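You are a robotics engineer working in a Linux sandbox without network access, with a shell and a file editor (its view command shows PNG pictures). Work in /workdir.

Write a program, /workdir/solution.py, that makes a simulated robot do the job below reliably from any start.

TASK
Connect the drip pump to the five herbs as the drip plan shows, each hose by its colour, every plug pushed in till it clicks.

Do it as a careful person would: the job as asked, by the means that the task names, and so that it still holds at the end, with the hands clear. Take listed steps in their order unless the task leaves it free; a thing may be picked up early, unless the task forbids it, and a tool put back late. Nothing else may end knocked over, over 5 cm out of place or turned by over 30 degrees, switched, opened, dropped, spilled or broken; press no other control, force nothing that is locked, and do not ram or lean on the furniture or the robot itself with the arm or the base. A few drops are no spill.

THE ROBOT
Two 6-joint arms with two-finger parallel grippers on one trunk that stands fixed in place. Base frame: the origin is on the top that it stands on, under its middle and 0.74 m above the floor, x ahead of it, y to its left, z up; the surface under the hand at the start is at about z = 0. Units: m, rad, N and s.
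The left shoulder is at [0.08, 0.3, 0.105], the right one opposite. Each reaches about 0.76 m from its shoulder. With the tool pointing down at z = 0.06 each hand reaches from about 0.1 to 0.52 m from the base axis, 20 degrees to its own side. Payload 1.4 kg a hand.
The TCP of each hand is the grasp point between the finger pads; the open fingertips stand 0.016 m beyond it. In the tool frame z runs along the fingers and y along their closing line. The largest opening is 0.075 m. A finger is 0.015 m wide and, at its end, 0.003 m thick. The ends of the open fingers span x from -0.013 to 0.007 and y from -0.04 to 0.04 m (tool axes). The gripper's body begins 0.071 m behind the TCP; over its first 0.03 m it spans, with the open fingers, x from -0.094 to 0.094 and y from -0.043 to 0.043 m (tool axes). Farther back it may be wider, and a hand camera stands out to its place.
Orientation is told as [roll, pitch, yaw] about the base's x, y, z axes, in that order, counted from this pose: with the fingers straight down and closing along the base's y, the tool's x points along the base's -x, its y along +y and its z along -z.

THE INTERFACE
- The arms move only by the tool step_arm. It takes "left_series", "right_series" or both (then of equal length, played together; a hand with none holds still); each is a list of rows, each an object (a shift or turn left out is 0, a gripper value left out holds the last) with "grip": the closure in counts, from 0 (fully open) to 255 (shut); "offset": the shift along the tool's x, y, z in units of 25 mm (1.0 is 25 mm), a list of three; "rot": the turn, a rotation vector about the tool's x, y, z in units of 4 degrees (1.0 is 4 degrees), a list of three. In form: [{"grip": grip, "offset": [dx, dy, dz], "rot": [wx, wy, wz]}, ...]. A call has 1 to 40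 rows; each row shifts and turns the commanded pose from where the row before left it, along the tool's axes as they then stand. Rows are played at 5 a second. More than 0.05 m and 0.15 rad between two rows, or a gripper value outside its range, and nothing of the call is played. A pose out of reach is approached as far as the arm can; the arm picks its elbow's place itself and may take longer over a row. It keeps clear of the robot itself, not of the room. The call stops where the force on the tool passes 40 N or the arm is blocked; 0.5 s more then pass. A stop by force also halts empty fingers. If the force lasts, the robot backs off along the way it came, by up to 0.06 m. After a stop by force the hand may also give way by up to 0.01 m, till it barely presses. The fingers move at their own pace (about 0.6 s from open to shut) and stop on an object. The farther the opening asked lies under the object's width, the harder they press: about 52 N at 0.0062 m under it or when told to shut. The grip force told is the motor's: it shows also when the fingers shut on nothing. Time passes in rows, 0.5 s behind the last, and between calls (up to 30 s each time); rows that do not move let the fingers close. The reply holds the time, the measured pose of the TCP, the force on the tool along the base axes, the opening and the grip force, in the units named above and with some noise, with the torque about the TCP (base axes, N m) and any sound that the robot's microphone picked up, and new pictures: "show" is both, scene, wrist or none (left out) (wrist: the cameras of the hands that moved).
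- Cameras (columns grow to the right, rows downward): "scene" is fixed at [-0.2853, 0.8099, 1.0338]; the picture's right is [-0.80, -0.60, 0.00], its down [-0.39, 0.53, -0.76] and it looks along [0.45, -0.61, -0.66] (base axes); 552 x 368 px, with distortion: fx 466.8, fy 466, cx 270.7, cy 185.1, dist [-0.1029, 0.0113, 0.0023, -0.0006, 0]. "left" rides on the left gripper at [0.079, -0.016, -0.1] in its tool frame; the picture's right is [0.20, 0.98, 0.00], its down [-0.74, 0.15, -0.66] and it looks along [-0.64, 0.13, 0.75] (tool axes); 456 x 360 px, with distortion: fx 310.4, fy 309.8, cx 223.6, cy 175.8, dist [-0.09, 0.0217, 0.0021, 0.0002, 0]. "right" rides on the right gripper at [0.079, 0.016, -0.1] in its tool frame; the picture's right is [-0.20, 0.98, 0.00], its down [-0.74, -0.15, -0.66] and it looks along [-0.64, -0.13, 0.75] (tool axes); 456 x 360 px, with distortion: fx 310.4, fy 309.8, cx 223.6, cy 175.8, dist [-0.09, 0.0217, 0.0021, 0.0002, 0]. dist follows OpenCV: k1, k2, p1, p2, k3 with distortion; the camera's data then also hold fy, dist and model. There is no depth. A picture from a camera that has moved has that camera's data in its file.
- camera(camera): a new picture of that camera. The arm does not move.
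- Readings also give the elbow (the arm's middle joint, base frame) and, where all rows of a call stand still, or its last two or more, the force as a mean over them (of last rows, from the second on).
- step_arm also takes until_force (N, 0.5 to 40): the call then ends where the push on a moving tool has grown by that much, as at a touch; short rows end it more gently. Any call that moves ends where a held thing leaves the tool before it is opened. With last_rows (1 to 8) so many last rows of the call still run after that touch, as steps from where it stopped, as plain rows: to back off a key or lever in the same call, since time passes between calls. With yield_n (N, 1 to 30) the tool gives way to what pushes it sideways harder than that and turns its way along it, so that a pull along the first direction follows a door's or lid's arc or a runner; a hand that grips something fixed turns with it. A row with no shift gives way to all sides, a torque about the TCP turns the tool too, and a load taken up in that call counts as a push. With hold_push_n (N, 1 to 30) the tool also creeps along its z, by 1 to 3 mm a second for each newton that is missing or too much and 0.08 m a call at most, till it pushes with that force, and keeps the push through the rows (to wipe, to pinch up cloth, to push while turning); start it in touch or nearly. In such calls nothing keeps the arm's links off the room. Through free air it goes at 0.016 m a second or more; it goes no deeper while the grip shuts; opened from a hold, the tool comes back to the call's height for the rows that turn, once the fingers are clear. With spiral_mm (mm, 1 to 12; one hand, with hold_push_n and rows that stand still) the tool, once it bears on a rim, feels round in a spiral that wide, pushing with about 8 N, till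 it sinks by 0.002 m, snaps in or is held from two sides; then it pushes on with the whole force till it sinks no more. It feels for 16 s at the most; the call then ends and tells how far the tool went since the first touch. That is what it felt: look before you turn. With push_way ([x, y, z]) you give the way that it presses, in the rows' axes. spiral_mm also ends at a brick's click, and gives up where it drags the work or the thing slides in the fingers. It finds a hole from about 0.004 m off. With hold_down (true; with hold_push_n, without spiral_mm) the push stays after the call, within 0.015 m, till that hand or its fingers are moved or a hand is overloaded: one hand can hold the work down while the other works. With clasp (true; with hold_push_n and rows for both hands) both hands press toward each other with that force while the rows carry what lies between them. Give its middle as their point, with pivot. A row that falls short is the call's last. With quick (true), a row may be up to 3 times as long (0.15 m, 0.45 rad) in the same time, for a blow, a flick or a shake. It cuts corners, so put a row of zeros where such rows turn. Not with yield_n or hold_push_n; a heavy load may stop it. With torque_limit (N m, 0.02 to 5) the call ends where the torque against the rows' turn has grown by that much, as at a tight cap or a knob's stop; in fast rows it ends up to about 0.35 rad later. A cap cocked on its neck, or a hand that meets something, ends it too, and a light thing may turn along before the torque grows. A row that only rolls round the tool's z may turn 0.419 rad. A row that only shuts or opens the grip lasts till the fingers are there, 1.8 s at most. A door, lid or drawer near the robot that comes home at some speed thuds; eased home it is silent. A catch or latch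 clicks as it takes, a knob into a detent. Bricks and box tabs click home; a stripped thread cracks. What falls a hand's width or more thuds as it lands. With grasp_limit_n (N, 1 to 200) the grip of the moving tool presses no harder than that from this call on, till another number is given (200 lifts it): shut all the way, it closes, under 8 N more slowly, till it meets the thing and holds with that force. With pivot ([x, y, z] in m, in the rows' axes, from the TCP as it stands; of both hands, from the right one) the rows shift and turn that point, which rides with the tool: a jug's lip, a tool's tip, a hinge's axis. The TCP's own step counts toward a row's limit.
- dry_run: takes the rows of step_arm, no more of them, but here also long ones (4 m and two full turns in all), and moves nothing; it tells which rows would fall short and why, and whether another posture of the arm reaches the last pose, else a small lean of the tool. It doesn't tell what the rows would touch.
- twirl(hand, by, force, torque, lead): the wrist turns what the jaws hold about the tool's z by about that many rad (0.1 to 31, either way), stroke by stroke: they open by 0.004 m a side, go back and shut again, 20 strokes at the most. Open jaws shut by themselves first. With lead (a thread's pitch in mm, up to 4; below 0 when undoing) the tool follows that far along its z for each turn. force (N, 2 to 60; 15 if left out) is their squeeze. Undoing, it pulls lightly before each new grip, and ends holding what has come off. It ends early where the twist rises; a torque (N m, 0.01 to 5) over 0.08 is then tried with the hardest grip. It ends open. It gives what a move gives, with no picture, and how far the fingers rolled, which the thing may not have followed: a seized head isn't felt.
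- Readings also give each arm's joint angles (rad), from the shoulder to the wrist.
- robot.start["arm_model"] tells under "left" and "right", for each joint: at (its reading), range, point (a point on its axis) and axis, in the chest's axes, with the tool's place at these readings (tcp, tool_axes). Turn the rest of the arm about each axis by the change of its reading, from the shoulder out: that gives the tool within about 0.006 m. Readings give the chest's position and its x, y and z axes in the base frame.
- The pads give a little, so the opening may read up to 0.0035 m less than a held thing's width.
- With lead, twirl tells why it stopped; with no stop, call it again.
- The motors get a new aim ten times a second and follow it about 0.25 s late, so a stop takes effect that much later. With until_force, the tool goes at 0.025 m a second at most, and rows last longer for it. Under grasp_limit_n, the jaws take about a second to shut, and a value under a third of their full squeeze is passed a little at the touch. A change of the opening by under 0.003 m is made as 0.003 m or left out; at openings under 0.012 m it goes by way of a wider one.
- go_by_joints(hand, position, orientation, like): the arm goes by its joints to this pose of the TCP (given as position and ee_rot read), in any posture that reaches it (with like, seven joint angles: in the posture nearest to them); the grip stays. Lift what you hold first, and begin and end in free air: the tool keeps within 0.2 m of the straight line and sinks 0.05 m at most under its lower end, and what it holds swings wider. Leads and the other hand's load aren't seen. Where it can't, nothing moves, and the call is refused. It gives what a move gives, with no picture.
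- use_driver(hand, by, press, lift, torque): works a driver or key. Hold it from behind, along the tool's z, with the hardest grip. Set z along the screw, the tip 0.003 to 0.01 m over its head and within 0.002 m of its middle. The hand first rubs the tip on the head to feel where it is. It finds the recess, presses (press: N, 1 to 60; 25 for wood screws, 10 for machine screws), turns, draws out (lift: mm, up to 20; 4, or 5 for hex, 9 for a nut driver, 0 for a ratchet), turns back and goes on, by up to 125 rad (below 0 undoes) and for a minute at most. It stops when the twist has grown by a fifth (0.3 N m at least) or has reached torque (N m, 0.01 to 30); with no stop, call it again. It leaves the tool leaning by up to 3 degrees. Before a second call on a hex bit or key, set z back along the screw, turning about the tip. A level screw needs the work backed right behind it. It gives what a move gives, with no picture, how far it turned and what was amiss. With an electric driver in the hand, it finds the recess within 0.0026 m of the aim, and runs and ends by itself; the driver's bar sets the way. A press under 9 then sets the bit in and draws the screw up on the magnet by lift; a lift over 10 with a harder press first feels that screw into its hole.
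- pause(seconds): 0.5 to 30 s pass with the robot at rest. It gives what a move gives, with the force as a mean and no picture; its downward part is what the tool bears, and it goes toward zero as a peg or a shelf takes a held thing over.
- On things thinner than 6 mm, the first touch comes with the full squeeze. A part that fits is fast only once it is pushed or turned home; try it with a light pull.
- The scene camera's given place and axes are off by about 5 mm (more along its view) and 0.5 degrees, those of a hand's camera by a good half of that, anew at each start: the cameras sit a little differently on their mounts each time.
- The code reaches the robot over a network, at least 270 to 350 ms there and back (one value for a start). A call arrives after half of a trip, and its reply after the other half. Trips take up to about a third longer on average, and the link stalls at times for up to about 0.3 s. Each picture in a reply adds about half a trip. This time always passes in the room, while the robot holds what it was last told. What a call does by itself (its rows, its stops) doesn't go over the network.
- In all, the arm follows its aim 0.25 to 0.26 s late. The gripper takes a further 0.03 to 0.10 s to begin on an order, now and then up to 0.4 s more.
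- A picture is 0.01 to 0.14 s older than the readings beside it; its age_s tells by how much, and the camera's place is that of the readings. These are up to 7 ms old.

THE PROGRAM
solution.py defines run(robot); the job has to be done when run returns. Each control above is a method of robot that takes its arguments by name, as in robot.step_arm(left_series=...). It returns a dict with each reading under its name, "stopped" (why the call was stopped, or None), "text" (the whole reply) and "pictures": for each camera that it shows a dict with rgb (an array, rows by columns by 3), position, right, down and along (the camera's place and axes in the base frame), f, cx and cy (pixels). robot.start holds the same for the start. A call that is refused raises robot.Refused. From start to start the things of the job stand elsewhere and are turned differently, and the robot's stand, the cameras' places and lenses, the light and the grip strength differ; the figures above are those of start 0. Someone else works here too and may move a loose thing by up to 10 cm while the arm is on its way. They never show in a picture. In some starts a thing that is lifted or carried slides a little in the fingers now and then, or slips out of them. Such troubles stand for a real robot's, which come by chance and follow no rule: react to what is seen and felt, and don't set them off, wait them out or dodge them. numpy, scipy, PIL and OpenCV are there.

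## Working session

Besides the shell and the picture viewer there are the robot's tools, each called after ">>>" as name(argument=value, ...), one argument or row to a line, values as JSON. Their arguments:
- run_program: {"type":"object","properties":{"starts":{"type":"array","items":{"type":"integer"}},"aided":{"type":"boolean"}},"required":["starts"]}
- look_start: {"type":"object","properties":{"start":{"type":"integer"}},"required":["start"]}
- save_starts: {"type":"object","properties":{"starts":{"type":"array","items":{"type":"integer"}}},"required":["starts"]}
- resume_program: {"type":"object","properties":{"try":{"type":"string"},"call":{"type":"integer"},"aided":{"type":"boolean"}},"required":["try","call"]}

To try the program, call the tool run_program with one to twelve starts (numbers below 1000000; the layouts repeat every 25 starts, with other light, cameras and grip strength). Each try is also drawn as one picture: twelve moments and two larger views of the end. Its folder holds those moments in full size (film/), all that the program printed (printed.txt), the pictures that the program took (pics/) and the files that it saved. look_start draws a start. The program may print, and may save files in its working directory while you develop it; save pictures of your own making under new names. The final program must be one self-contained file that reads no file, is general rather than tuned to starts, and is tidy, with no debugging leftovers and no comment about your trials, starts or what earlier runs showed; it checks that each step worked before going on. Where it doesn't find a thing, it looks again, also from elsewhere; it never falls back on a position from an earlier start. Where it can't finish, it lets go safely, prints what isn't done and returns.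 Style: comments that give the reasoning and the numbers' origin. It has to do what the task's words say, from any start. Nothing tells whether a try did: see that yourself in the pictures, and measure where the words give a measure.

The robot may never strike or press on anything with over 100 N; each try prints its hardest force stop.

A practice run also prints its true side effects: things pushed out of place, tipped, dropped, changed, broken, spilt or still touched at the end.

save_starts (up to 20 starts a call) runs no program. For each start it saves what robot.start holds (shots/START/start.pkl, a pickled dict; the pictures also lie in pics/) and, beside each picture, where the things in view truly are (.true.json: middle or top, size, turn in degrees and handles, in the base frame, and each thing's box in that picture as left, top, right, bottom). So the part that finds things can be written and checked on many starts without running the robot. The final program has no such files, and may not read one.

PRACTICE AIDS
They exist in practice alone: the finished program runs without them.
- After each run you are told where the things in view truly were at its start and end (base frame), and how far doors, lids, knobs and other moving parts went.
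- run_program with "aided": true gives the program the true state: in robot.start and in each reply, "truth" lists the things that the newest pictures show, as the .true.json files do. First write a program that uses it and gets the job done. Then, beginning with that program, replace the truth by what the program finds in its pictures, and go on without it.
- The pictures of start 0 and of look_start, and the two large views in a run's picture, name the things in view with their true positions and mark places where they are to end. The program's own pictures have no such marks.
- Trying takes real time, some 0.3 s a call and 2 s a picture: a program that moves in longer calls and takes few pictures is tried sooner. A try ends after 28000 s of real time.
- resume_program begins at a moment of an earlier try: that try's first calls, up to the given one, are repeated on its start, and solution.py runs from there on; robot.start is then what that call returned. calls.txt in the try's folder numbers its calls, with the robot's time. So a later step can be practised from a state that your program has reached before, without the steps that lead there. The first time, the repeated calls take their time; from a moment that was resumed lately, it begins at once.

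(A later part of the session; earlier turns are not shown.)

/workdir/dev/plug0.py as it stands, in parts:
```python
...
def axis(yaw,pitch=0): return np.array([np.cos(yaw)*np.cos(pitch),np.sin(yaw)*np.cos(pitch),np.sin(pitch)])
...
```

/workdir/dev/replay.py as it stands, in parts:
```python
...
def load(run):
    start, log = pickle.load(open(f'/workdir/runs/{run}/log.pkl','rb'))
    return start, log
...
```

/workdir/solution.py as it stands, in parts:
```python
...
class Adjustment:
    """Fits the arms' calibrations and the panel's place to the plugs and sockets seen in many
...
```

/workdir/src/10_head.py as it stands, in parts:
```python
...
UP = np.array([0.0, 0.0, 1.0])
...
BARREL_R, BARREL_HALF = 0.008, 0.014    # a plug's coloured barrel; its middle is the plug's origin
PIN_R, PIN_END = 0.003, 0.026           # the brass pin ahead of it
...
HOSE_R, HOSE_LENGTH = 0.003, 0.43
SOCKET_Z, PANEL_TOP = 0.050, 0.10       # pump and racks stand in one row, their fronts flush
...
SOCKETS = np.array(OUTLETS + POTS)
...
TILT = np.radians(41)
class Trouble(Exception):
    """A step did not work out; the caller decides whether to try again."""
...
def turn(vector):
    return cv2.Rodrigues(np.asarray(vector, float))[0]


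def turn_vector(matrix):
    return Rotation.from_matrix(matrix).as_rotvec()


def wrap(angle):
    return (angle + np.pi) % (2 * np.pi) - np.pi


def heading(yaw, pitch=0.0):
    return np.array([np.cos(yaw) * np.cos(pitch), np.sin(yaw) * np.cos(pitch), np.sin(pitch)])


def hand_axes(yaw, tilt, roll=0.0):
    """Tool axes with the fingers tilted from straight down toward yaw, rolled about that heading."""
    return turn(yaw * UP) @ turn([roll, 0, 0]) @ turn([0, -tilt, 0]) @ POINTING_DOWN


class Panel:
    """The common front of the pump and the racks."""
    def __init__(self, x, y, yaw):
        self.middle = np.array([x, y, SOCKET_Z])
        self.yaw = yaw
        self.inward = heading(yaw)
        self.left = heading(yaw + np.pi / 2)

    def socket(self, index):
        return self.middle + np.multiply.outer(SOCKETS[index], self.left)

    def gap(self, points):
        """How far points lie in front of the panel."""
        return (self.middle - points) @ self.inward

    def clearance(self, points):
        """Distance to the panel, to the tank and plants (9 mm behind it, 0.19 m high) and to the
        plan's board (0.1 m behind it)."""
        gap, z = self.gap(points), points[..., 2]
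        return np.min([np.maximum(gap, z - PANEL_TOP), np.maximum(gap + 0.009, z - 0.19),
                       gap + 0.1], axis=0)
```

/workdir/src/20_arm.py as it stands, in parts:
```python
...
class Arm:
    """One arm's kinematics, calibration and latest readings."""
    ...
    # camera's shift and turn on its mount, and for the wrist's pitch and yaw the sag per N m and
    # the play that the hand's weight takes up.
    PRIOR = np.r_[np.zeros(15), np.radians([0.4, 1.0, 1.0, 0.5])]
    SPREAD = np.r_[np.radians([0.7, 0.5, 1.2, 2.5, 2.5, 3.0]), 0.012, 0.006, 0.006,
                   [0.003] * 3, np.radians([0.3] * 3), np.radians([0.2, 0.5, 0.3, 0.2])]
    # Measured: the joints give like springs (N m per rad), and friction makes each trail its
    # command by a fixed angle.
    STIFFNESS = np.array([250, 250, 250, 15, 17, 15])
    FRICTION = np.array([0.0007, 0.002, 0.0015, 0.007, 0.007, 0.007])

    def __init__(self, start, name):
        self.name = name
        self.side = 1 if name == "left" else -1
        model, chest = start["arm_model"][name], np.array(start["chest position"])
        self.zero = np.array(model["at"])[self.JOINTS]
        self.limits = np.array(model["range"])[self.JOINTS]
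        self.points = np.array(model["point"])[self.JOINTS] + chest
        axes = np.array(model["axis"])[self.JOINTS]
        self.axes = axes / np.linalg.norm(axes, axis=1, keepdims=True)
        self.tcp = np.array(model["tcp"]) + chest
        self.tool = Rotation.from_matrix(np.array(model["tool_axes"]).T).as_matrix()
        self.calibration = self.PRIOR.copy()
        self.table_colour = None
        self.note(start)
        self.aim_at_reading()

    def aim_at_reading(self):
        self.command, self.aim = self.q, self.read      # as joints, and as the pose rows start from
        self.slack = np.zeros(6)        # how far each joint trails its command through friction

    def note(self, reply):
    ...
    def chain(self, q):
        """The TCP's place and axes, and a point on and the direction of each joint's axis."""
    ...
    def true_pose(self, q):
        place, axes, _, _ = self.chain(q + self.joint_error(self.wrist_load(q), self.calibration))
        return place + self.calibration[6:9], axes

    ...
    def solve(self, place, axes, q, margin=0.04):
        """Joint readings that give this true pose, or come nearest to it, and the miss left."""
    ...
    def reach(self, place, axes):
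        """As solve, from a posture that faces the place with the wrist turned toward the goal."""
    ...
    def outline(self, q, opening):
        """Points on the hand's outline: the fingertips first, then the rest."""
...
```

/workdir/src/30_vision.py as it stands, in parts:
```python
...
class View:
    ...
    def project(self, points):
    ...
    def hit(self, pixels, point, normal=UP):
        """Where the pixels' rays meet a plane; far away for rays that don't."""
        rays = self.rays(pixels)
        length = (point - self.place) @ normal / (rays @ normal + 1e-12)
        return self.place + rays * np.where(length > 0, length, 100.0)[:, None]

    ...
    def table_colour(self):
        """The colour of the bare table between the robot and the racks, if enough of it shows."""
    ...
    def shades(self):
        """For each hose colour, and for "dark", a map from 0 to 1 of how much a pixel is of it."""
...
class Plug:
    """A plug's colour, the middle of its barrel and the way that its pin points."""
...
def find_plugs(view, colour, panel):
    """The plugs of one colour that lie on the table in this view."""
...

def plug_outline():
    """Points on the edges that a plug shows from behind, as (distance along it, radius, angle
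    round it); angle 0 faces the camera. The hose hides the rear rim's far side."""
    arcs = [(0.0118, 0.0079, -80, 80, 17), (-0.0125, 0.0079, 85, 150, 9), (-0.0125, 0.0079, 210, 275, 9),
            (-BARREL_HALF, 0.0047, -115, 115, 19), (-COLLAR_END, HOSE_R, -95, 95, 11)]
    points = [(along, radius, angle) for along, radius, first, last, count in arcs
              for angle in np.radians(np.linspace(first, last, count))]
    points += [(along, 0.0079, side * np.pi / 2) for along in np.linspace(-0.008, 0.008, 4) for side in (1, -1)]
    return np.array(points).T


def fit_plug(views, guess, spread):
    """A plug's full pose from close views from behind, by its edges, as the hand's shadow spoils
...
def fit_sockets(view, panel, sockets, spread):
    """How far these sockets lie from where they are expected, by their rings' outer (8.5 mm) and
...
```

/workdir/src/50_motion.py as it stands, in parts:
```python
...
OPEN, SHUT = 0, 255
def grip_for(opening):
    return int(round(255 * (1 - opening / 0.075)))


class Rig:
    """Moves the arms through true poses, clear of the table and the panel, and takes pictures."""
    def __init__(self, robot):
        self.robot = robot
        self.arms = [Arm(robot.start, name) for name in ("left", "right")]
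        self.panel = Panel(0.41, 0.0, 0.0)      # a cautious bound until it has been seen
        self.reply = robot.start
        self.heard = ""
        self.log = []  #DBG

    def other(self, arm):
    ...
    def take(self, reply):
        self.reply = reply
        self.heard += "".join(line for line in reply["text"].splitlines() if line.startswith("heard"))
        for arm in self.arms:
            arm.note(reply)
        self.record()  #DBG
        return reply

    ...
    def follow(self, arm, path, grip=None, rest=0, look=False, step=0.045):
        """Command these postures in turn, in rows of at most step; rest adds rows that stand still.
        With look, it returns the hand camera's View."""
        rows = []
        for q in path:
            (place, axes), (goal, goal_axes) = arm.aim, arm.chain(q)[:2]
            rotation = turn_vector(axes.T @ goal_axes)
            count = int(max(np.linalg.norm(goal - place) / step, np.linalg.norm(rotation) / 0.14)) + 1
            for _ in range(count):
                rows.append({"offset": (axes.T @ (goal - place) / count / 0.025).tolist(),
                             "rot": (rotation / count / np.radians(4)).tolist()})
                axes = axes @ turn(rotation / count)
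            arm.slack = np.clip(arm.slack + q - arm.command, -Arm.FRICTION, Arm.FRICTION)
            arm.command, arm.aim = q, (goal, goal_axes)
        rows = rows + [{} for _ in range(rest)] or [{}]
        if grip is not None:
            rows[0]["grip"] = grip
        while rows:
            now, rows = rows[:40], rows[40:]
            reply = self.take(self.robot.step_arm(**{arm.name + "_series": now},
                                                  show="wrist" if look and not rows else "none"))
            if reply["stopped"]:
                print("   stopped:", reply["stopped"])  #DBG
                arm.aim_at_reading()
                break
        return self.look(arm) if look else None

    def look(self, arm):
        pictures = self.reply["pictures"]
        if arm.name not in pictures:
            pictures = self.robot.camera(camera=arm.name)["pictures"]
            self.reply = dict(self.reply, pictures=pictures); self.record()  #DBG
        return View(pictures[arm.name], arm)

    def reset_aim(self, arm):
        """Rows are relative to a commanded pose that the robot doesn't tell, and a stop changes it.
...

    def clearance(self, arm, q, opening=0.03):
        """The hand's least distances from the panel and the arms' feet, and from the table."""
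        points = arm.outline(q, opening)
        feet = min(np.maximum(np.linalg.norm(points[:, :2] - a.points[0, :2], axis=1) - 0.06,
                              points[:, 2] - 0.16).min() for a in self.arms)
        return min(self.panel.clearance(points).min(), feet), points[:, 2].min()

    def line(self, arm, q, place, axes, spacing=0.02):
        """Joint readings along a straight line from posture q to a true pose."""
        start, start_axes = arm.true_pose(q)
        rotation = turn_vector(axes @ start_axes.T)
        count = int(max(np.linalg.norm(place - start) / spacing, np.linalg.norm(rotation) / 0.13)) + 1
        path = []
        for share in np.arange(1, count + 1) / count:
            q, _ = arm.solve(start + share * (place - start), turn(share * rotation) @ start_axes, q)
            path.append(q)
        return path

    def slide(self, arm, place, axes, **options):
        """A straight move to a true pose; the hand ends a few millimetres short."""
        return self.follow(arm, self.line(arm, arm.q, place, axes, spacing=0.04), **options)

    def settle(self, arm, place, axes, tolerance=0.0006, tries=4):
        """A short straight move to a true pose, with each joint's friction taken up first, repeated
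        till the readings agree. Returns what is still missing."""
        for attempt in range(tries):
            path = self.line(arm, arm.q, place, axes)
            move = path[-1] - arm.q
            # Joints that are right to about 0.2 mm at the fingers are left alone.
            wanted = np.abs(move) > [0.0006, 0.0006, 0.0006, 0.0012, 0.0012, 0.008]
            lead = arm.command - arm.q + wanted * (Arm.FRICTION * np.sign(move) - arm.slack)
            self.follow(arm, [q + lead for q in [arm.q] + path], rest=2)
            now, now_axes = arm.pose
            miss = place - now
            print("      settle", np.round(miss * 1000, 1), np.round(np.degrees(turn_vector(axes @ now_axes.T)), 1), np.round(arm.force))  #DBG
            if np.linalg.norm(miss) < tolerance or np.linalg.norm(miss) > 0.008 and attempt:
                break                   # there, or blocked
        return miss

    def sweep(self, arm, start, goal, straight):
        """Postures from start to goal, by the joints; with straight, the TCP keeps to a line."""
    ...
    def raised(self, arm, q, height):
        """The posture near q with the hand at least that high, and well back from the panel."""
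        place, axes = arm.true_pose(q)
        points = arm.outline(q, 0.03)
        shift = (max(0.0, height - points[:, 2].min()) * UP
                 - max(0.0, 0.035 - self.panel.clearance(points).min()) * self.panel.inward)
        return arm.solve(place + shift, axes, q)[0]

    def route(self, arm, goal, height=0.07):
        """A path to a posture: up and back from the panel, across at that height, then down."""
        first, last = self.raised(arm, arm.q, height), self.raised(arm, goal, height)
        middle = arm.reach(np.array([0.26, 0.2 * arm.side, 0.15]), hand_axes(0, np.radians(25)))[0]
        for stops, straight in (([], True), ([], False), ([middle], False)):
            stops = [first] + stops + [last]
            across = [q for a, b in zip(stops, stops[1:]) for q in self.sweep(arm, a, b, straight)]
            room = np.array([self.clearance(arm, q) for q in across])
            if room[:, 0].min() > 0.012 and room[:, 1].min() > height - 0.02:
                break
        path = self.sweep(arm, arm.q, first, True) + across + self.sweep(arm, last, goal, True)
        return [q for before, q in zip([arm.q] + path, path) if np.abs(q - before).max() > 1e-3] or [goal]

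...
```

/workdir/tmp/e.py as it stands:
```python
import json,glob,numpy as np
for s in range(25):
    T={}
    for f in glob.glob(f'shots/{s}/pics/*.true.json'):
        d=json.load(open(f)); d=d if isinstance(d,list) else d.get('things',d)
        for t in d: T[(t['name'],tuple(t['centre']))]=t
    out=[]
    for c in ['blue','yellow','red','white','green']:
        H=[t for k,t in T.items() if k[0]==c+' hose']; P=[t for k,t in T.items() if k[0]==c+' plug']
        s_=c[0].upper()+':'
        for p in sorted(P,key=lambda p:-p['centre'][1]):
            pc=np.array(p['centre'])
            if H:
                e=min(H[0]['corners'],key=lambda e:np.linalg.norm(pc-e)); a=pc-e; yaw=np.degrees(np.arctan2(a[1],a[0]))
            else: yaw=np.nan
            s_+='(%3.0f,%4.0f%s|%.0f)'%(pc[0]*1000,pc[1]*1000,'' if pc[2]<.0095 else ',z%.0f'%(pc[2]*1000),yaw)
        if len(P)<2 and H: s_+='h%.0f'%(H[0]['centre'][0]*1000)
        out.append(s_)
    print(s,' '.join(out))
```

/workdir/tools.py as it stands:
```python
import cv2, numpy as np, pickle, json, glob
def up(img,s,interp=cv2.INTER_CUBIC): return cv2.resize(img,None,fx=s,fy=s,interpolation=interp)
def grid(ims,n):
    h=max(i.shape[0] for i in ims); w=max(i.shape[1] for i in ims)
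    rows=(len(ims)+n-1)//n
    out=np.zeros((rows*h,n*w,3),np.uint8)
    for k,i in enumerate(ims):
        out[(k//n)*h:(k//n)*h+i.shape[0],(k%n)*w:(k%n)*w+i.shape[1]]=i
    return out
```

```bash
cd /workdir && python - <<'E'
p='src/10_head.py'; s=open(p).read()
s=s.replace('''        self.left = heading(yaw + np.pi / 2)

    def socket''','''        self.left = heading(yaw + np.pi / 2)
        self.seated = {}                # the colour of the plug in each socket that has one

    def socket''')
s=s.replace('''                       gap + 0.1], axis=0)
''','''                       gap + 0.1], axis=0)

    def plug_clearance(self, points):
        """Distance to the seated plugs, which stand out by 0.045 m with the hose's stiff end."""
        ahead = np.maximum(self.gap(points) - 0.045 + BARREL_R, 0)
        return min((np.linalg.norm([ahead, (points - self.socket(index)) @ self.left,
                                    points[:, 2] - SOCKET_Z], axis=0).min() - BARREL_R
                    for index in self.seated), default=1.0)
''')
open(p,'w').write(s)

p='src/20_arm.py'; s=open(p).read()
s=s.replace('''    FRICTION = np.array([0.0007, 0.002, 0.0015, 0.007, 0.007, 0.007])
''','''    FRICTION = np.array([0.0007, 0.002, 0.0015, 0.007, 0.007, 0.007])
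    # Under a push the wrist's pitch and yaw bend further than they read (rad per N m).
    FLEX = np.radians([0, 0, 0, 0.25, 0.7, 0])
''')
s=s.replace('''        self.table_colour = None
        self.note(start)''','''        self.table_colour = None
        self.parked = False
        self.note(start)''')
open(p,'w').write(s)

p='src/30_vision.py'; s=open(p).read()
s=s.replace('''def plug_outline():''','''def find_hose(view, colour, panel):
    """Short straight stretches of one hose on the table, as if they were plugs."""
    rows, columns = np.nonzero(view.shades[colour] > 0.4)
    if not len(rows):
        return []
    points = view.hit(np.c_[columns, rows], HOSE_R * UP)
    points = points[(panel.gap(points) > 0) & (np.linalg.norm(points - view.place, axis=1) < 0.45)]
    stretches = []
    for seed in points[::5]:
        if all(np.linalg.norm(seed - other.place) > 0.01 for other in stretches):
            near = points[np.linalg.norm(points - seed, axis=1) < 0.016]
            if len(near) > 30:
                spreads, directions = np.linalg.eigh(np.cov(near.T))
                if spreads[1] < 0.0028 ** 2 and spreads[2] > 0.008 ** 2:        # 6 by 32 mm
                    stretches.append(Plug(colour, near.mean(axis=0), directions[:, 2]))
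    return stretches


def plug_outline():''')
open(p,'w').write(s)

p='src/50_motion.py'; s=open(p).read()
s=s.replace('''        self.heard = ""
''','''        self.heard = ""
        self.anchor = None              # where the other end of the hose in hand is seated
''',1)
s=s.replace('''        rows = []
        for q in path:''','''        rows, arm.parked = [], False
        for q in path:''')
old=s[s.index("    def clearance(self, arm, q"):s.index("    def line(")]
new='''    def clearance(self, arm, q, opening=0.03):
        """The hand's least distances from the panel and the robot's three feet, and from the table."""
        points = arm.outline(q, opening)
        feet = [(a.points[0, :2], 0.06) for a in self.arms] + [(np.zeros(2), 0.045)]
        room = min(np.maximum(np.linalg.norm(points[:, :2] - middle, axis=1) - radius,
                              points[:, 2] - 0.16).min() for middle, radius in feet)
        return min(self.panel.clearance(points).min(), room), points[:, 2].min()

'''
s=s.replace(old,new)
old=s[s.index("    def route(self"):]
new='''    def route(self, arm, goal, height):
        """A path to a posture: up and back from the panel, across at that height, then down."""
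        first, last = self.raised(arm, arm.q, height), self.raised(arm, goal, height)
        middle = arm.reach(np.array([0.26, 0.2 * arm.side, 0.15]), hand_axes(0, np.radians(25)))[0]
        options = []
        for stops, straight in (([], True), ([], False), ([middle], True), ([middle], False)):
            stops = [first] + stops + [last]
            across = [q for a, b in zip(stops, stops[1:]) for q in self.sweep(arm, a, b, straight)]
            room = np.min([self.clearance(arm, q) for q in across] - np.array([0.012, height - 0.015]))
            if self.anchor is not None:
                room = min(room, HOSE_LENGTH - max(np.linalg.norm(arm.true_pose(q)[0] - self.anchor)
                                                   for q in across))
            options.append((room, across))
            if room > 0:
                break
        across = max(options, key=lambda option: option[0])[1]
        if room <= 0: print("   tight route", [round(o[0], 3) for o in options])  #DBG
        path = self.sweep(arm, arm.q, first, True) + across + self.sweep(arm, last, goal, True)
        return [q for before, q in zip([arm.q] + path, path) if np.abs(q - before).max() > 1e-3] or [goal]

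    def travel(self, arm, goal, height=0.08, **options):
        """Go to a posture over the seated plugs, with the other arm out of the way."""
        self.park(self.other(arm))
        return self.follow(arm, self.route(arm, goal, height), **options)

    def park(self, arm):
        if not arm.parked:
            aside = arm.reach(np.array([0.2, 0.45 * arm.side, 0.16]), hand_axes(0.7 * arm.side, 0.45))[0]
            self.follow(arm, self.route(arm, aside, 0.09))
            arm.parked = True


'''
s=s.replace(old,new)
s=s.replace('''                arm.aim_at_reading()
                break
        return self.look(arm) if look else None''','''                self.reset_aim(arm)
                raise Trouble(f"the {arm.name} arm stopped: {reply['stopped']}")
        return self.look(arm) if look else None''')
s=s.replace('''                print("   stopped:", reply["stopped"])  #DBG
''','')
s=s.replace("def settle(self, arm, place, axes, tolerance=0.0006, tries=4):","def settle(self, arm, place, axes, tolerance=0.001, tries=3):")
s=s.replace('''            print("      settle", np.round(miss * 1000, 1), np.round(np.degrees(turn_vector(axes @ now_axes.T)), 1), np.round(arm.force))  #DBG
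''','''            if np.linalg.norm(miss) > 0.003: print("      settle", np.round(miss * 1000, 1), np.round(np.degrees(turn_vector(axes @ now_axes.T)), 1), np.round(arm.force))  #DBG
''')
open(p,'w').write(s)
E
cat > src/60_hand.py <<'E'
# ---------------------------------------------------------------------------- handling one plug

# Around a plug the fingers open only this far, so as not to take a neighbouring hose with it.
AJAR = 0.023


class Grasp:
    """Where a plug's middle sits in the tool frame, and which way its pin points there."""

    def __init__(self, seat, axis, reverse=False, roll=0.0):
        self.seat, self.axis, self.reverse, self.roll = seat, axis, reverse, roll

    @classmethod
    def planned(cls, tilt=TILT, roll=0.0, reverse=False, radius=BARREL_R, above=0.002):
        """The hand leans back by tilt and sideways by roll, its fingertips above the table by so
        much. Their lowest corners are 6.5 mm behind the barrel's middle, which centres the pads."""
        up = np.array([-np.sin(tilt), 0, -np.cos(tilt)])
        forward = np.array([-np.cos(tilt), 0, np.sin(tilt)])
        depth = (radius - above - 0.009 * abs(np.sin(roll))) / np.cos(roll)
        return cls(np.array([0.007, 0, 0.016]) + depth * up + 0.0065 * forward * np.sin(tilt) / np.sin(TILT),
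                   -forward if reverse else forward, reverse, roll)

    def measured(self, plug, tool):
        """This grasp as it turned out, from the plug's pose and the tool's."""
        return Grasp(tool[1].T @ (plug.place - tool[0]), tool[1].T @ plug.axis, self.reverse)

    def pose(self, place, yaw):
        """The tool's pose with the plug lying level at this place."""
        up = np.cross(self.axis, [0, -1.0 if self.reverse else 1.0, 0])
        up /= np.linalg.norm(up)
        axes = turn(yaw * UP) @ turn([self.roll, 0, 0]) @ np.array([self.axis, np.cross(up, self.axis), up])
        return place - axes @ self.seat, axes

    def plug(self, colour, tool):
        return Plug(colour, tool[0] + tool[1] @ self.seat, tool[1] @ self.axis)


def show(p): return '%s %s yaw %.0f pitch %.1f q %.2f' % (p.colour, np.round(p.place * 1000), np.degrees(p.yaw), np.degrees(p.pitch), getattr(p, 'quality', 0))  #DBG
def showg(g): return 'seat %s tilt %.1f skew %.1f roll %.0f%s' % (np.round(g.seat * 1000, 1), np.degrees(np.arctan2(abs(g.axis[2]), abs(g.axis[0]))), np.degrees(g.axis[1]), np.degrees(g.roll), ' rev' * g.reverse)  #DBG
  #DBG
  #DBG
class Hand:
    """What one arm can do with a plug."""

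    def __init__(self, rig, arm):
        self.rig, self.arm = rig, arm
        self.grasp = None               # set while something is between the shut fingers

    def posture(self, grasp, plug, room=0.004):
        """The posture for this grasp of a plug on the table, if it can be had from above."""
        rig, arm = self.rig, self.arm
        place, axes = grasp.pose(plug.place, plug.yaw)
        q, miss = arm.reach(place, axes)
        if miss > 0.002 or rig.clearance(arm, q, AJAR)[0] < room:
            return None
        above, miss = arm.solve(place + 0.05 * UP, axes, q)
        if miss > 0.01 or rig.clearance(arm, above, AJAR)[0] < room - 0.004:
            return None
        points = arm.outline(q, AJAR)[:14]
        between = (points[:, None] + np.linspace(0, 1, 5)[:, None, None, None] * (points - points[:, None]))
        return q if rig.panel.plug_clearance(between.reshape(-1, 3)) > 0.003 else None

    def serves(self, index, grasp=Grasp.planned()):
        """Whether a plug held like this can be pushed home in that socket."""
        panel = self.rig.panel
        q, miss = self.arm.reach(*grasp.pose(panel.socket(index) - BARREL_HALF * panel.inward, panel.yaw))
        return miss < 0.002 and self.rig.clearance(self.arm, q, AJAR)[0] > 0.001

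    def hover(self, grasp, plug):
        """Go above a plug, ready to take it, and look at it."""
        place, axes = grasp.pose(plug.place, plug.yaw)
        q = self.arm.solve(place + 0.05 * UP, axes, self.arm.reach(place, axes)[0])[0]
        self.rig.tag = "hover"  #DBG
        return self.rig.travel(self.arm, q, grip=grip_for(AJAR), rest=1, look=True)

    def approach(self, grasp, plug, height):
        """Bring the fingers to this height over their place at the plug."""
        if self.posture(grasp, plug, room=0.001) is None:
            raise Trouble(f"the {plug.colour} plug does not lie where it can be taken like this")
        place, axes = grasp.pose(plug.place, plug.yaw)
        # Fingers that touch something are not corrected: pressing would make them slide on closing.
        return self.rig.settle(self.arm, place + height * UP, axes, 0.002, tries=2 if height else 1)

    def pick(self, grasp, plug, view):
        """Take a plug that this view, from hover, shows."""
        rig, arm = self.rig, self.arm
        rig.tag = "near"  #DBG
        self.approach(grasp, plug, 0.018)
        if not grasp.reverse:
            fitted = fit_plug([view, rig.look(arm)], plug, np.array([0.003, 0.002, 0.0015, 0.1, 0.06]))
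            print("   fit ", show(fitted))  #DBG
            if fitted.quality > 0.3:
                plug = fitted
        rig.tag = "down"  #DBG
        miss = self.approach(grasp, plug, 0)
        rig.tag = "shut"  #DBG
        rig.follow(arm, [], grip=SHUT, rest=1)
        print("   miss", np.round(miss * 1000, 1), "gap", arm.opening)  #DBG
        if not self.holds_plug():
            raise Trouble(f"the fingers did not close on the {plug.colour} plug alone")
        # Closing centres the plug between the fingers and turns it square to them.
        self.grasp = grasp.measured(plug, arm.pose)
        self.grasp.seat[1] = self.grasp.axis[1] = 0
        self.grasp.axis /= np.linalg.norm(self.grasp.axis)
        print("   expect ", showg(self.grasp))  #DBG

    def holds_plug(self):
        return 0.0125 < self.arm.opening < 0.0175     # the pads give, so a barrel reads 0.0145

    def put_down(self, spot):
        rig, arm = self.rig, self.arm
        rig.tag = "put"  #DBG
        place, axes = self.grasp.pose(spot.place + 0.003 * UP, spot.yaw)
        rig.travel(arm, arm.reach(place, axes)[0], rest=1)
        self.let_go()

    def let_go(self):
        rig, arm = self.rig, self.arm
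        self.grasp = None
        rig.follow(arm, [], grip=grip_for(AJAR), rest=1)
        place, axes = arm.pose
        rig.tag = "away"  #DBG
        rig.slide(arm, place + 0.035 * UP - 0.012 * rig.panel.inward, axes, rest=1)

    def before(self, socket, gap, shift=np.zeros(3)):
        """The tool's pose with the pin's end that far in front of a socket."""
        panel = self.rig.panel
        return self.grasp.pose(socket - (PIN_END + gap) * panel.inward + shift, panel.yaw)

    def line_up(self, colour, index):
        """Measure the plug in the fingers and the socket in one picture; returns the socket."""
        rig, arm, panel = self.rig, self.arm, self.rig.panel
        socket = panel.socket(index)
        # From a little below and aside the camera sees the whole ring over the plug.
        place, axes = self.before(socket, 0.012, -0.012 * UP - 0.0067 * arm.side * panel.left)
        rig.tag = "carry"  #DBG
        if np.linalg.norm(place - arm.pose[0]) > 0.05:
            rig.travel(arm, arm.reach(place + 0.012 * UP - 0.008 * panel.inward, axes)[0])
        rig.tag = "low"  #DBG
        rig.settle(arm, place, axes, 0.003, tries=2)
        view = rig.look(arm)
        if not self.holds_plug():
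            raise Trouble(f"the {colour} plug has slipped from the fingers")
        guess, spread = self.grasp.plug(colour, view.tool), np.array([0.003, 0.0008, 0.002, 0.015, 0.06])
        plug = fit_plug([view], guess, spread)
        if plug.quality < 0.4:                          # it may have slid on the way
            plug = max(plug, fit_plug([view], guess, spread * [2, 1, 2.5, 1, 2.5]), key=lambda p: p.quality)
        self.grasp = self.grasp.measured(plug, view.tool)
        offset, quality = fit_sockets(view, panel, socket[None], np.array([0.001, 0.003, 0.003]))
        print("   in hand", showg(self.grasp), "q %.2f" % plug.quality, "ring", np.round(offset * 1000, 1), "q %.2f" % quality)  #DBG
        if not self.serves(index, self.grasp):
            raise Trouble(f"the {colour} plug sits badly in the fingers")
        return socket + offset * (quality > 0.3)

    def feel_into(self, socket):
        """Let the pin find the hole, which has to be met within 1 mm. It starts 1 mm high, as the
        wrist dips under the push."""
        rig, arm = self.rig, self.arm
        rig.tag = "before"  #DBG
        rig.settle(arm, *self.before(socket, 0.004, 0.001 * UP), 0.0012)
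        rig.tag = "spiral"  #DBG
        reply = rig.take(rig.robot.step_arm(**{arm.name + "_series": [{}] * 3}, hold_push_n=8,
                                            spiral_mm=4, push_way=self.grasp.axis.tolist()))
        rig.reset_aim(arm)
        print("   spiral", (reply["stopped"] or "None")[:60], self.tell(socket))  #DBG
        return "sank" in (reply["stopped"] or "") or "snap" in rig.heard

    def tell(self, socket, bend=0):  #DBG
        place, axes = self.arm.true_pose(self.arm.q - bend)  #DBG
        tip = place + axes @ (self.grasp.seat + PIN_END * self.grasp.axis)  #DBG
        twist = turn_vector(axes @ self.before(socket, 0)[1].T)  #DBG
        truth = [np.array(t["centre"]) for t in self.rig.reply.get("truth", []) if "plug" in t["name"]]  #DBG
        return "tip %s twist %s %s" % (np.round((tip - socket) * 1000, 1), np.round(np.degrees(twist), 1), self.rig.heard)  #DBG
  #DBG
    def push(self, socket):
        """Push the plug home. It jams when tilted by 4 degrees and the wrist is soft, so each joint
        is commanded beyond its place by just what the force bends it. Returns whether it clicked."""
        rig, arm, inward = self.rig, self.arm, self.rig.panel.inward
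        pin = self.grasp.seat + PIN_END * self.grasp.axis
        straight = self.before(socket, 0)[1]
        bend, trim = np.zeros(6), np.zeros(3)

        def press(force, lean=np.zeros(3)):
            nonlocal bend, trim
            place, axes = arm.true_pose(arm.q - bend)
            tip, goal = place + axes @ pin, turn(trim + lean) @ straight
            q = arm.solve(tip - goal @ pin, goal, arm.q)[0]
            _, _, points, directions = arm.chain(q)
            torque = np.cross(directions, tip - points) @ inward * force
            bend = Arm.FLEX * torque
            rig.follow(arm, [q + torque / Arm.STIFFNESS + bend], rest=1, step=0.012)
            left = turn_vector(turn(lean) @ straight @ arm.true_pose(arm.q - bend)[1].T)
            trim = np.clip(trim + 0.4 * left, -0.06, 0.06)
            print("     F", force, self.tell(socket, bend), np.round(np.degrees(trim), 1))  #DBG

        rig.tag = "push"  #DBG
        # A push fit takes up to 25 N. If that isn't enough, the plug is rocked by 2.5 degrees.
        steps = [(force,) for force in (4, 9, 14, 18, 22, 25, 28)] + [
            (28, 0.045 * way) for way in (-rig.panel.left, UP, rig.panel.left, -UP)]
        for step in steps:
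            if "snap" in rig.heard:
                break
            press(*step)
        press(3)                        # enough to stay put while the fingers open
        return "snap" in rig.heard

    def draw_back(self, socket):
        """Take the pin off the panel or out of its hole; a pin that sticks needs a longer pull."""
        rig, arm, panel = self.rig, self.arm, self.rig.panel
        rig.tag = "out"  #DBG
        for pull in (0.015, 0.015, 0.022, 0.03):
            plug = self.grasp.plug(None, arm.pose)
            if panel.gap(plug.place) > PIN_END + 0.004:
                break
            rig.slide(arm, *self.grasp.pose(plug.place - pull * panel.inward, panel.yaw), rest=1, step=0.008)

    def insert(self, colour, index):
        rig = self.rig
        for _ in range(3):
            socket = self.line_up(colour, index)
            rig.heard = ""
            if self.feel_into(socket) and self.push(socket):
                self.let_go()
                rig.look(self.arm)  #DBG
                return
            self.draw_back(socket)
        raise Trouble(f"the {colour} plug does not click in")


E
cat > src/80_job.py <<'E'
# ---------------------------------------------------------------------------- the job

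# Left-hand poses (x, y, z, yaw and tilt in degrees), mirrored for the right hand, that show the
# table and the sockets with every joint in several positions. The first three have open fingers.
SURVEY = [(0.20, 0.20, 0.12, -50, 6), (0.20, 0.30, 0.10, -30, 0), (0.22, 0.36, 0.08, 17, 0),
          (0.20, 0.30, 0.15, 10, 15), (0.32, 0.30, 0.08, 0, 40), (0.26, 0.20, 0.13, -35, 15),
          (0.17, 0.12, 0.19, -65, 20), (0.26, -0.04, 0.08, -60, 38), (0.26, 0.00, 0.14, -5, 20),
          (0.32, 0.04, 0.08, 0, 40), (0.22, 0.04, 0.14, 45, 12), (0.27, 0.27, 0.10, 55, 30)]
# Places to look at when a plug isn't where it was expected; each view covers about 0.3 m.
SEARCH = [np.array([x, y, 0.0]) for x in (0.33, 0.18) for y in (-0.44, -0.22, 0.0, 0.22, 0.44)]


class Job:
    def __init__(self, robot):
        self.rig = Rig(robot)
        self.hands = [Hand(self.rig, arm) for arm in self.rig.arms]
        self.plan = {}
        self.expected = {}      # for each socket of the plan: where its plug was last seen or taken

    @property
    def panel(self):
        return self.rig.panel

    # ------------------------------------------------------------------ looking

    def survey(self):
        """Calibrate both arms and find the panel; returns the plugs seen."""
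        rig, views = self.rig, []
        for arm in rig.arms:            # the hands start over the racks, close to the plan's board
            rig.slide(arm, np.array([0.27, 0.28 * arm.side, 0.16]), hand_axes(0, np.radians(12)), rest=2)
            rig.reset_aim(arm)
            print("lag", np.round((arm.command - arm.q) * 1000))  #DBG
        for arm in rig.arms:
            rig.tag = "survey"  #DBG
            for i, (x, y, z, yaw, tilt) in enumerate(SURVEY):
                q, _ = arm.reach(np.array([x, y * arm.side, z]),
                                 hand_axes(np.radians(yaw) * arm.side, np.radians(tilt)))
                views.append(rig.travel(arm, q, 0.07, grip=OPEN if i < 3 else SHUT, rest=2, look=True))
            colours = [view.table_colour() for view in views if view.arm is arm]
            arm.table_colour = np.median([colour for colour in colours if colour is not None], axis=0)
        adjustment = Adjustment(rig.arms, views, rig.panel)
        errors = adjustment.run()
        print("fit", np.round(errors, 2), adjustment.panel.middle, adjustment.panel.yaw)  #DBG
        rig.panel = adjustment.panel
        return adjustment.plugs

    def read_plan(self):
        self.rig.tag = "plan"  #DBG
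        for tilt, aside in ((59, 0.18), (56, 0.18), (62, 0.18), (59, 0.12)):
            for arm in sorted(self.rig.arms, key=lambda arm: arm.parked):
                # From up here the whole plan fits between the fingertips and the picture's edge.
                place = np.array([0.2, self.panel.middle[1] + aside * arm.side, 0.38])
                q, _ = arm.reach(place, hand_axes(-2.4 * aside * arm.side, np.radians(tilt)))
                plan = read_plan(self.rig.travel(arm, q, grip=SHUT, rest=2, look=True), self.panel)
                if plan:
                    return plan
        raise Trouble("the drip plan could not be read")

    def views_of(self, place, first=None):
        """Pictures of a place from above, each from another side; the first arm's come first."""
        rig = self.rig
        for arm in sorted(rig.arms, key=lambda arm: (arm is not first, arm.parked)):
            bearing = np.arctan2(*(place - arm.points[0])[1::-1])
            for yaw in (0.6 * bearing, 0.6 * bearing + 0.9 * arm.side, 0.6 * bearing - 0.9 * arm.side):
                # This puts the place 0.3 m from the camera, just short of the open fingertips.
                axes = hand_axes(yaw, np.radians(10))
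                q, miss = arm.reach(place * [1, 1, 0] - 0.07 * heading(yaw) + 0.15 * UP, axes)
                if miss < 0.02 and rig.clearance(arm, q, 0.075)[0] > 0.02:
                    rig.tag = "find"  #DBG
                    yield rig.travel(arm, q, grip=OPEN, rest=1, look=True)

    def loose_plugs(self, view, index):
        """The plugs on the table that may be the one for this socket, the likeliest first."""
        colour, other = self.hose_of(index)
        plugs = find_plugs(view, colour, self.panel)
        if other in self.panel.seated:      # seen from above, a seated plug seems to lie farther off
            seated = view.hit(view.project(self.panel.socket(other) - BARREL_HALF * self.panel.inward),
                              BARREL_R * UP)[0]
            plugs = [plug for plug in plugs if np.linalg.norm(plug.place - seated) > 0.025]
        else:
            plugs = [plug for plug in plugs if np.linalg.norm(plug.place - self.expected[index])
                     < np.linalg.norm(plug.place - self.expected[other])]
        return sorted(plugs, key=lambda plug: np.linalg.norm(plug.place - self.expected[index])
                      + 0.1 * (3 - plug.barrel - plug.pin - plug.collar))

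    def find(self, index, first):
        """The loose plug for a socket, as it lies now; None if it isn't on the table."""
        def sightings(place, count):
            for _, view in zip(range(count), self.views_of(place, first)):
                yield from self.loose_plugs(view, index)[:1]

        expected = self.expected[index]
        places = sorted(SEARCH, key=lambda place: np.linalg.norm(place - expected))
        for place, count in [(expected, 3)] + [(place, 1) for place in places]:
            plug = next(sightings(place, count), None)
            if plug and not (plug.whole and plug.range < 0.38):     # too far off to tell its way
                self.expected[index] = plug.place
                plug = next(sightings(plug.place, 3), None)
            if plug:
                self.expected[index] = plug.place
                print("  found", show(plug), "match %.2f %.2f %.2f" % (plug.barrel, plug.pin, plug.collar), "moved %.0f" % (1000 * np.linalg.norm(plug.place - expected)))  #DBG
                return plug
        return None

    # ------------------------------------------------------------------ planning

    def hose_of(self, index):
        """The colour that belongs in a socket, and the socket of that hose's other end."""
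        return next((colour, sum(ends) - index) for colour, ends in self.plan.items() if index in ends)

    def grasps(self, plug, tilts, rolls, **options):
        """Hands and grasps that can take a plug, in the order of these tilts and rolls (degrees).
        Near the panel the hand has to lean away from it."""
        away = -np.sign(plug.axis @ self.panel.left)
        for roll in np.radians(rolls):
            for tilt in tilts:
                grasp = Grasp.planned(tilt, away * roll, **options)
                for hand in sorted(self.hands, key=lambda hand: hand.arm.parked):
                    if hand.posture(grasp, plug) is not None:
                        yield hand, grasp

    def free_spot(self, hand, grasp, plug, index, view=None):
        """Where a hand should lay a plug so that it can then be taken for its socket: near, little
        turned and off the other hoses. It may spring back by 15 degrees."""
        colour, other = self.hose_of(index)
        spots = [Plug(colour, np.array([x, y, BARREL_R]), heading(yaw))
                 for x in np.arange(0.19, 0.33, 0.02) for y in np.arange(-0.4, 0.41, 0.02)
                 for yaw in np.radians([-80, -60, -40, -20, 20, 40, 60, 80])]
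        places, yaws = np.array([s.place for s in spots]), np.array([s.yaw for s in spots])
        cost = np.linalg.norm(places - plug.place, axis=1) + 0.12 * np.abs(wrap(yaws - plug.yaw))
        if view:
            taken = np.max([shade for name, shade in view.shades.items() if name != colour], axis=0)
            taken = cv2.GaussianBlur(taken, (0, 0), 0.012 * view.focal / 0.3)
            cost += 0.6 * cv2.remap(taken, view.project(places)[None].astype(np.float32), None,
                                    cv2.INTER_LINEAR, borderValue=0.2)[0]
        if other in self.panel.seated:
            cost += 10 * np.maximum(np.linalg.norm(places - self.panel.socket(other), axis=1) - 0.36, 0)
        takers = [taker for taker in self.hands if taker.serves(index)]
        upright, refused = Grasp(grasp.seat, grasp.axis, grasp.reverse), []
        for spot in (spots[i] for i in np.argsort(cost)):
            if any(spot.yaw == r.yaw and np.linalg.norm(spot.place - r.place) < 0.05 for r in refused):
                continue
            sprung = Plug(colour, spot.place, heading(spot.yaw + np.radians(15) * np.sign(spot.yaw)))
            if (any(all(taker.posture(Grasp.planned(), p, 0.02) is not None for p in (sprung, spot))
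                    for taker in takers) and hand.posture(upright, spot, 0.02) is not None):
                return spot
            refused.append(spot)
        return None

    def choose(self, plug, index):
        """The hand and grasp for a plug, and a spot to lay it first if it can't go straight in."""
        for hand, grasp in self.grasps(plug, [TILT], [0, 10, 18]):
            if hand.serves(index):
                return hand, grasp, None
        for reverse in (False, True):
            for hand, grasp in self.grasps(plug, np.radians([25, 10, 41]), [0, 12, 22, 30], reverse=reverse):
                spot = self.free_spot(hand, grasp, plug, index, plug.view)
                if spot:
                    return hand, grasp, spot
        return None

    # ------------------------------------------------------------------ doing

    def moved(self, index, place):
        """Note that a plug was taken to this place, drawing its hose's other end after it."""
        other = self.hose_of(index)[1]
        self.expected[index] = place
        span = self.expected[other] - place
        if other not in self.panel.seated:
            self.expected[other] = place + span * min(1.0, 0.42 / np.linalg.norm(span))

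    def tug(self, index, plug):
        """Draw a plug that can't be taken, or isn't on the table, into the open by its hose."""
        rig, (colour, other) = self.rig, self.hose_of(index)
        end = plug.place if plug else self.expected[index]
        for _, view in zip(range(3), self.views_of(end + 0.08 * (self.expected[other] - end) / HOSE_LENGTH)):
            stretches = [s for s in find_hose(view, colour, self.panel)
                         if 0.04 < np.linalg.norm(s.place - end) < np.linalg.norm(s.place - self.expected[other])]
            for stretch in sorted(stretches, key=lambda s: np.linalg.norm(s.place - end))[::2]:
                for way in (1, -1):
                    stretch = Plug(colour, stretch.place, way * stretch.axis)
                    for hand, grasp in self.grasps(stretch, np.radians([15]), [0, 12], radius=HOSE_R, above=0.0):
                        return self.draw(hand, grasp, stretch, end, index)
        raise Trouble(f"the {colour} hose cannot be reached")

    def draw(self, hand, grasp, stretch, end, index):
        rig, arm = self.rig, hand.arm
        print("  tug", arm.name, show(stretch), showg(grasp))  #DBG
        seen = find_hose(hand.hover(grasp, stretch), stretch.colour, self.panel)
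        seen = min(seen, key=lambda s: np.linalg.norm(s.place - stretch.place), default=None)
        if seen is None or np.linalg.norm(seen.place - stretch.place) > 0.02:
            raise Trouble(f"the {stretch.colour} hose is not where it was seen")
        stretch = Plug(stretch.colour, seen.place, seen.axis * np.sign(seen.axis @ stretch.axis))
        hand.approach(grasp, stretch, 0.018)
        hand.approach(grasp, stretch, 0)
        rig.follow(arm, [], grip=grip_for(0.003), rest=3)       # half its width: firm, not crushing
        print("   gap", arm.opening)  #DBG
        if arm.opening < 0.0036:
            raise Trouble(f"the fingers missed the {stretch.colour} hose")
        # Lifted by as much as lies between the fingers and the plug, the hose brings the plug along.
        goal = np.array([0.22, np.clip(stretch.place[1], -0.25, 0.25), HOSE_R])
        hand.grasp = Grasp(grasp.seat, grasp.axis)
        place, axes = hand.grasp.pose(goal + 0.006 * UP, stretch.yaw)
        height = np.clip(np.linalg.norm(stretch.place - end), 0.08, 0.18)
        rig.travel(arm, arm.reach(place, axes)[0], height, rest=1)
        hand.let_go()
        self.moved(index, goal + 0.5 * (end - stretch.place) * [1, 1, 0])

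    def attempt(self, index):
        """Bring a plug one step nearer to being seated."""
        colour, other = self.hose_of(index)
        self.rig.anchor = None
        plug = self.find(index, None)
        way = self.choose(plug, index) if plug else None
        if not way:
            return self.tug(index, plug)
        hand, grasp, spot = way
        print("  take", hand.arm.name, showg(grasp), "->", show(spot) if spot else index, "t %.0f" % self.rig.reply["time"])  #DBG
        view = hand.hover(grasp, plug)
        seen = [p for p in self.loose_plugs(view, index) if np.linalg.norm(p.place - plug.place) < 0.03]
        print("   seen", [show(p) for p in seen])  #DBG
        if not seen or seen[0].axis @ plug.axis < 0.8:
            raise Trouble(f"the {colour} plug is not where it was seen")
        hand.pick(grasp, seen[0], view)
        if other in self.panel.seated:
            self.rig.anchor = self.panel.socket(other) - 0.04 * self.panel.inward
        if spot:
            self.moved(index, spot.place)
            hand.put_down(spot)
        else:
            self.moved(index, self.panel.socket(index) - 0.06 * self.panel.inward)
            hand.insert(colour, index)
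            self.panel.seated[index] = colour

    def empty_hands(self, index):
        """After trouble: lay down what is held, and open the fingers."""
        for hand in self.hands:
            if hand.grasp and hand.holds_plug():
                plug = hand.grasp.plug(None, hand.arm.pose)
                hand.draw_back(None)
                spot = self.free_spot(hand, hand.grasp, plug, index)
                if spot:
                    self.moved(index, spot.place)
                    hand.put_down(spot)
            if not hand.arm.parked and hand.arm.opening < AJAR - 0.003:
                hand.let_go()

    def seat(self, index):
        print("socket", index, self.hose_of(index)[0], "t %.0f" % self.rig.reply["time"])  #DBG
        for _ in range(7):
            try:
                self.attempt(index)
            except Trouble as trouble:
                print(f"Trying again: {trouble}.")
                self.empty_hands(index)
            if index in self.panel.seated:
                return

    def run(self):
        plugs = self.survey()
        print("plugs", [show(p) for p in plugs])  #DBG
        self.plan = self.read_plan()
        for colour, (outlet, pot) in self.plan.items():
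            # The end that lies toward the pot's side goes to the pot, so the hose makes no loop.
            side = np.sign(SOCKETS[pot]) * self.panel.left
            ends = sorted((plug for plug in plugs if plug.colour == colour), key=lambda p: p.place @ side)
            places = [plug.place for plug in ends]
            if not ends:
                places = [np.array([0.3, 0, 0]) + reach * side for reach in (-0.22, 0.22)]
            elif np.linalg.norm(places[0] - places[-1]) < 0.2:      # one end only: the hose runs back
                places = sorted([places[0], places[0] - HOSE_LENGTH * np.sign(ends[0].axis @ side) * side],
                                key=lambda place: place @ side)
            self.expected.update({outlet: places[0], pot: places[-1]})
        # Hoses next to the panel go first, before seated ones hang over them.
        for outlet, pot in sorted(self.plan.values(),
                                  key=lambda ends: min(self.panel.gap(self.expected[i]) for i in ends)):
            self.seat(pot)
            self.seat(outlet)
        for arm in self.rig.arms:
            self.rig.park(arm)
        print("seated", sorted(self.panel.seated), "t %.0f" % self.rig.reply["time"])  #DBG


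def run(robot):
    job = Job(robot)
    try:
        job.run()
    finally:  #DBG
        pickle.dump((robot.start, job.rig.log), open("log.pkl", "wb"))  #DBG
E
cat > build.sh <<'E'
#!/bin/sh
cat src/[1-9]*.py > solution.py && python -c "import ast;ast.parse(open('/workdir/solution.py').read())" && wc -l solution.py
E
chmod +x build.sh && ./build.sh
```

```text
1437 solution.py
```

```bash
cd /workdir && cat > tmp/a.py <<'E'
exec(open('/workdir/dev/replay.py').read())
import time,re,subprocess
class R: pass
R.start=pickle.load(open('shots/0/start.pkl','rb'))
job=Job(R); job.rig.panel=Panel(0.4305-0.010,0,0)
job.plan={'blue':(0,5),'yellow':(1,8),'red':(2,6),'white':(3,7),'green':(4,9)}
for h in job.hands: print(h.arm.name,[h.serves(i) for i in range(11)])
names=dict(B='blue',Y='yellow',R='red',W='white',G='green')
for line in subprocess.check_output(['python','tmp/e.py'],text=True).splitlines():
    out=[]; t0=time.time()
    for c,rest in re.findall(r'([BYRWG]):((?:\([^)]*\))*)',line):
        colour=names[c]; outlet,pot=job.plan[colour]
        for x,y,yaw in re.findall(r'\(\s*(\d+),\s*(-?\d+)(?:,z\d+)?\|(-?\d+)\)',rest):
            p=Plug(colour,np.array([int(x)/1000-0.010,int(y)/1000,BARREL_R]),heading(np.radians(int(yaw)))); p.view=None
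            index=pot if np.sign(SOCKETS[pot])==np.sign(int(yaw)) else outlet
            w=job.choose(p,index)
            tag='%s%s'%(c,'A' if index==pot else 'B')
            if w is None: out.append(tag+':NONE(%s,%s,%s)'%(x,y,yaw))
            else:
                h,g,s=w
                tilt=np.degrees(np.arctan2(abs(g.axis[2]),abs(g.axis[0])))
                if s or g.roll: out.append('%s:%s%.0f%s%s'%(tag,h.arm.name[0],tilt,'/%.0f'%abs(np.degrees(g.roll)) if g.roll else '','rev'*g.reverse)+('(%s,%s,%s>%.0f,%.0f,%.0f)'%(x,y,yaw,s.place[0]*1000,s.place[1]*1000,np.degrees(s.yaw)) if s else ''))
    print(line.split()[0],'%.0fs'%(time.time()-t0),' '.join(out),flush=True)
E
timeout 550 python tmp/a.py
```

```text
left [np.True_, np.True_, np.True_, np.True_, np.True_, np.True_, np.True_, np.True_, np.False_, np.False_, np.False_]
right [np.True_, np.True_, np.True_, np.True_, np.True_, np.False_, np.False_, np.False_, np.True_, np.True_, np.True_]
0 1s BB:r25/22(401,-375,-90>270,-380,-80) YA:l25(136,-181,-98>190,-180,-20) RA:r41(364,196,93>330,200,40) RB:l41/10 WA:r25(238,130,85>270,160,40) GA:l41(333,-267,-85>330,-260,-40)
1 1s BA:r25(273,145,90>270,140,40) BB:r41/10 YA:l25(91,-75,-112>190,-140,-20) RA:r25(374,171,82>330,180,40) GA:r41/18
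2 1s BA:l41/18 BB:NONE(422,-110,-82) YA:NONE(149,-236,-93) WA:l10(256,240,95>250,240,40)
3 1s BA:l25(293,268,87>290,260,60) YA:l25(139,-187,-100>190,-180,-20) RA:l25/12(381,297,85>270,360,80) WA:r25(226,82,85>250,120,20) GA:r41/18
4 1s BA:r25(188,25,139>250,20,20) BB:r41/18 YB:l25(172,299,93>190,300,80) YA:l25(187,-170,-90>190,-180,-20) RA:r41(384,235,87>330,240,40)
5 1s BA:l41/10 YA:l25(141,-143,-93>190,-140,-20) RA:l25/12(367,294,90>270,360,80) RB:l41/10 WA:r25(240,204,87>230,200,40) GA:r25(277,-273,-93>270,-280,-60)
6 1s BA:r25(273,178,93>270,180,40) YB:l10rev(165,326,90>190,320,80) YA:l25(153,-143,-93>190,-140,-20) RA:r41(365,199,98>330,200,40) RB:l41/10 WA:r25(208,133,98>190,140,20) GB:r41/10 GA:NONE(417,-147,-68)
7 1s BA:l41/10 BB:l41/30(415,-172,-74>330,-180,-80) YA:l25(149,-150,-95>190,-160,-20) RA:NONE(417,178,82) RB:l41/18 WA:r25(216,153,101>210,160,20)
8 1s BA:r25(361,136,90>330,140,40) BB:r41/18 YA:l25(182,-80,-103>190,-140,-20) RA:l25/22(405,240,90>330,240,40) RB:r25/22(406,-229,-90>270,-220,-80) GA:r25(300,-241,-82>290,-240,-60)
9 0s BA:l41/18 YB:l25(156,403,95>190,400,80) RA:r41(336,234,93>330,240,40)
10 1s BA:l25(306,217,80>290,220,40) YA:l25(173,-120,-104>250,-180,-40) RA:l25/22(386,304,90>270,360,80) RB:l41/10 GB:l41/10 GA:l25(290,-136,-98>290,-140,-40)
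11 1s BA:l10(263,238,90>250,240,40) YA:NONE(150,-270,-90) RA:l25/12(364,313,93>270,380,80) WA:l25(172,349,98>190,400,80) GA:l25(312,-136,-85>310,-140,-40)
12 1s BA:r25(259,116,87>250,120,20) YA:r25(290,-301,-103>250,-340,-80) RA:l25/22(383,281,93>270,340,80) RB:l41/10 GA:r41/18
13 1s BA:r25(278,95,103>270,100,20) BB:r41/18 YA:r10(190,-250,-87>270,-340,-80) RA:r41(371,218,90>330,220,40) RB:l41/10 GB:l41/18 GA:l25(308,-121,-98>290,-120,-40)
14 1s YA:r10rev(166,-317,-85>250,-200,-40) RA:r41(367,250,87>330,240,40) RB:NONE(468,-138,-35) WA:l25(252,225,77>250,220,40) GA:r10(277,-289,-111>270,-280,-60)
15 1s BA:r25(288,-17,87>270,-20,20) YA:l25(178,-211,-95>250,-220,-40) RA:r25/22(403,39,87>330,100,40) RB:r41/18 WA:r25(245,52,87>230,60,20) GA:r41/10
16 1s BA:l25(230,310,95>230,300,60) YA:l25(177,-270,-82>250,-220,-40) RA:l41/18 GA:l25(323,-198,-90>270,-160,-40)
17 1s BA:r25(281,182,90>270,180,40) YA:l25(153,-130,-93>190,-140,-20) RA:r25/12(397,98,90>330,100,40) RB:r25/12(358,-369,-95>270,-340,-80) WA:r25(241,121,87>230,120,20) GB:l25/12(331,309,98>290,260,80) GA:l25/12(401,-155,-82>330,-160,-40)
18 1s BA:r25(245,186,90>270,220,40) YB:NONE(121,240,98) YA:l25(174,-226,-82>250,-220,-40) RA:r25(332,178,95>330,180,40) RB:l41/18 WA:r25(285,152,79>270,160,40) GA:l25(232,-176,-118>230,-180,-20)
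19 1s YB:NONE(136,312,95) YA:l25(191,-153,-82>190,-160,-20) RA:l41/18 WA:l41/10 GB:r41/10 GA:l41(335,-218,-101>330,-220,-40)
20 1s BA:l41/10 YA:r10rev(169,-337,-95>250,-340,-80) RA:r41/12(389,227,87>330,220,40) GA:l25(334,-180,-85>330,-180,-40)
21 1s BA:r25(265,137,93>250,140,20) RA:NONE(419,46,68) WA:r41(333,245,95>290,280,60) GB:r25/22(406,102,90>330,100,80) GA:r25/22(404,-367,-93>270,-340,-80)
22 1s BA:r41(369,236,87>330,240,40) YA:l25(176,-40,-87>250,-40,-20) RA:l41/10
23 2s BA:NONE(420,104,93) BB:r25/12(350,-358,-106>270,-340,-80) YA:l25(161,-114,-95>190,-180,-20) RA:r25/12(385,193,101>330,140,40) RB:l41/18 WA:r25(235,118,93>230,120,20) GA:r25/22(397,-301,-77>330,-300,-40)
24 1s BA:r25(279,154,90>270,160,40) YA:l25(151,-109,-106>190,-160,-20) RA:l25/12(371,286,93>270,340,80) WA:l25(302,139,60>290,140,40) WB:NONE(162,-303,-98) GB:r41/18 GA:r25/22(398,-266,-90>330,-260,-40)
```

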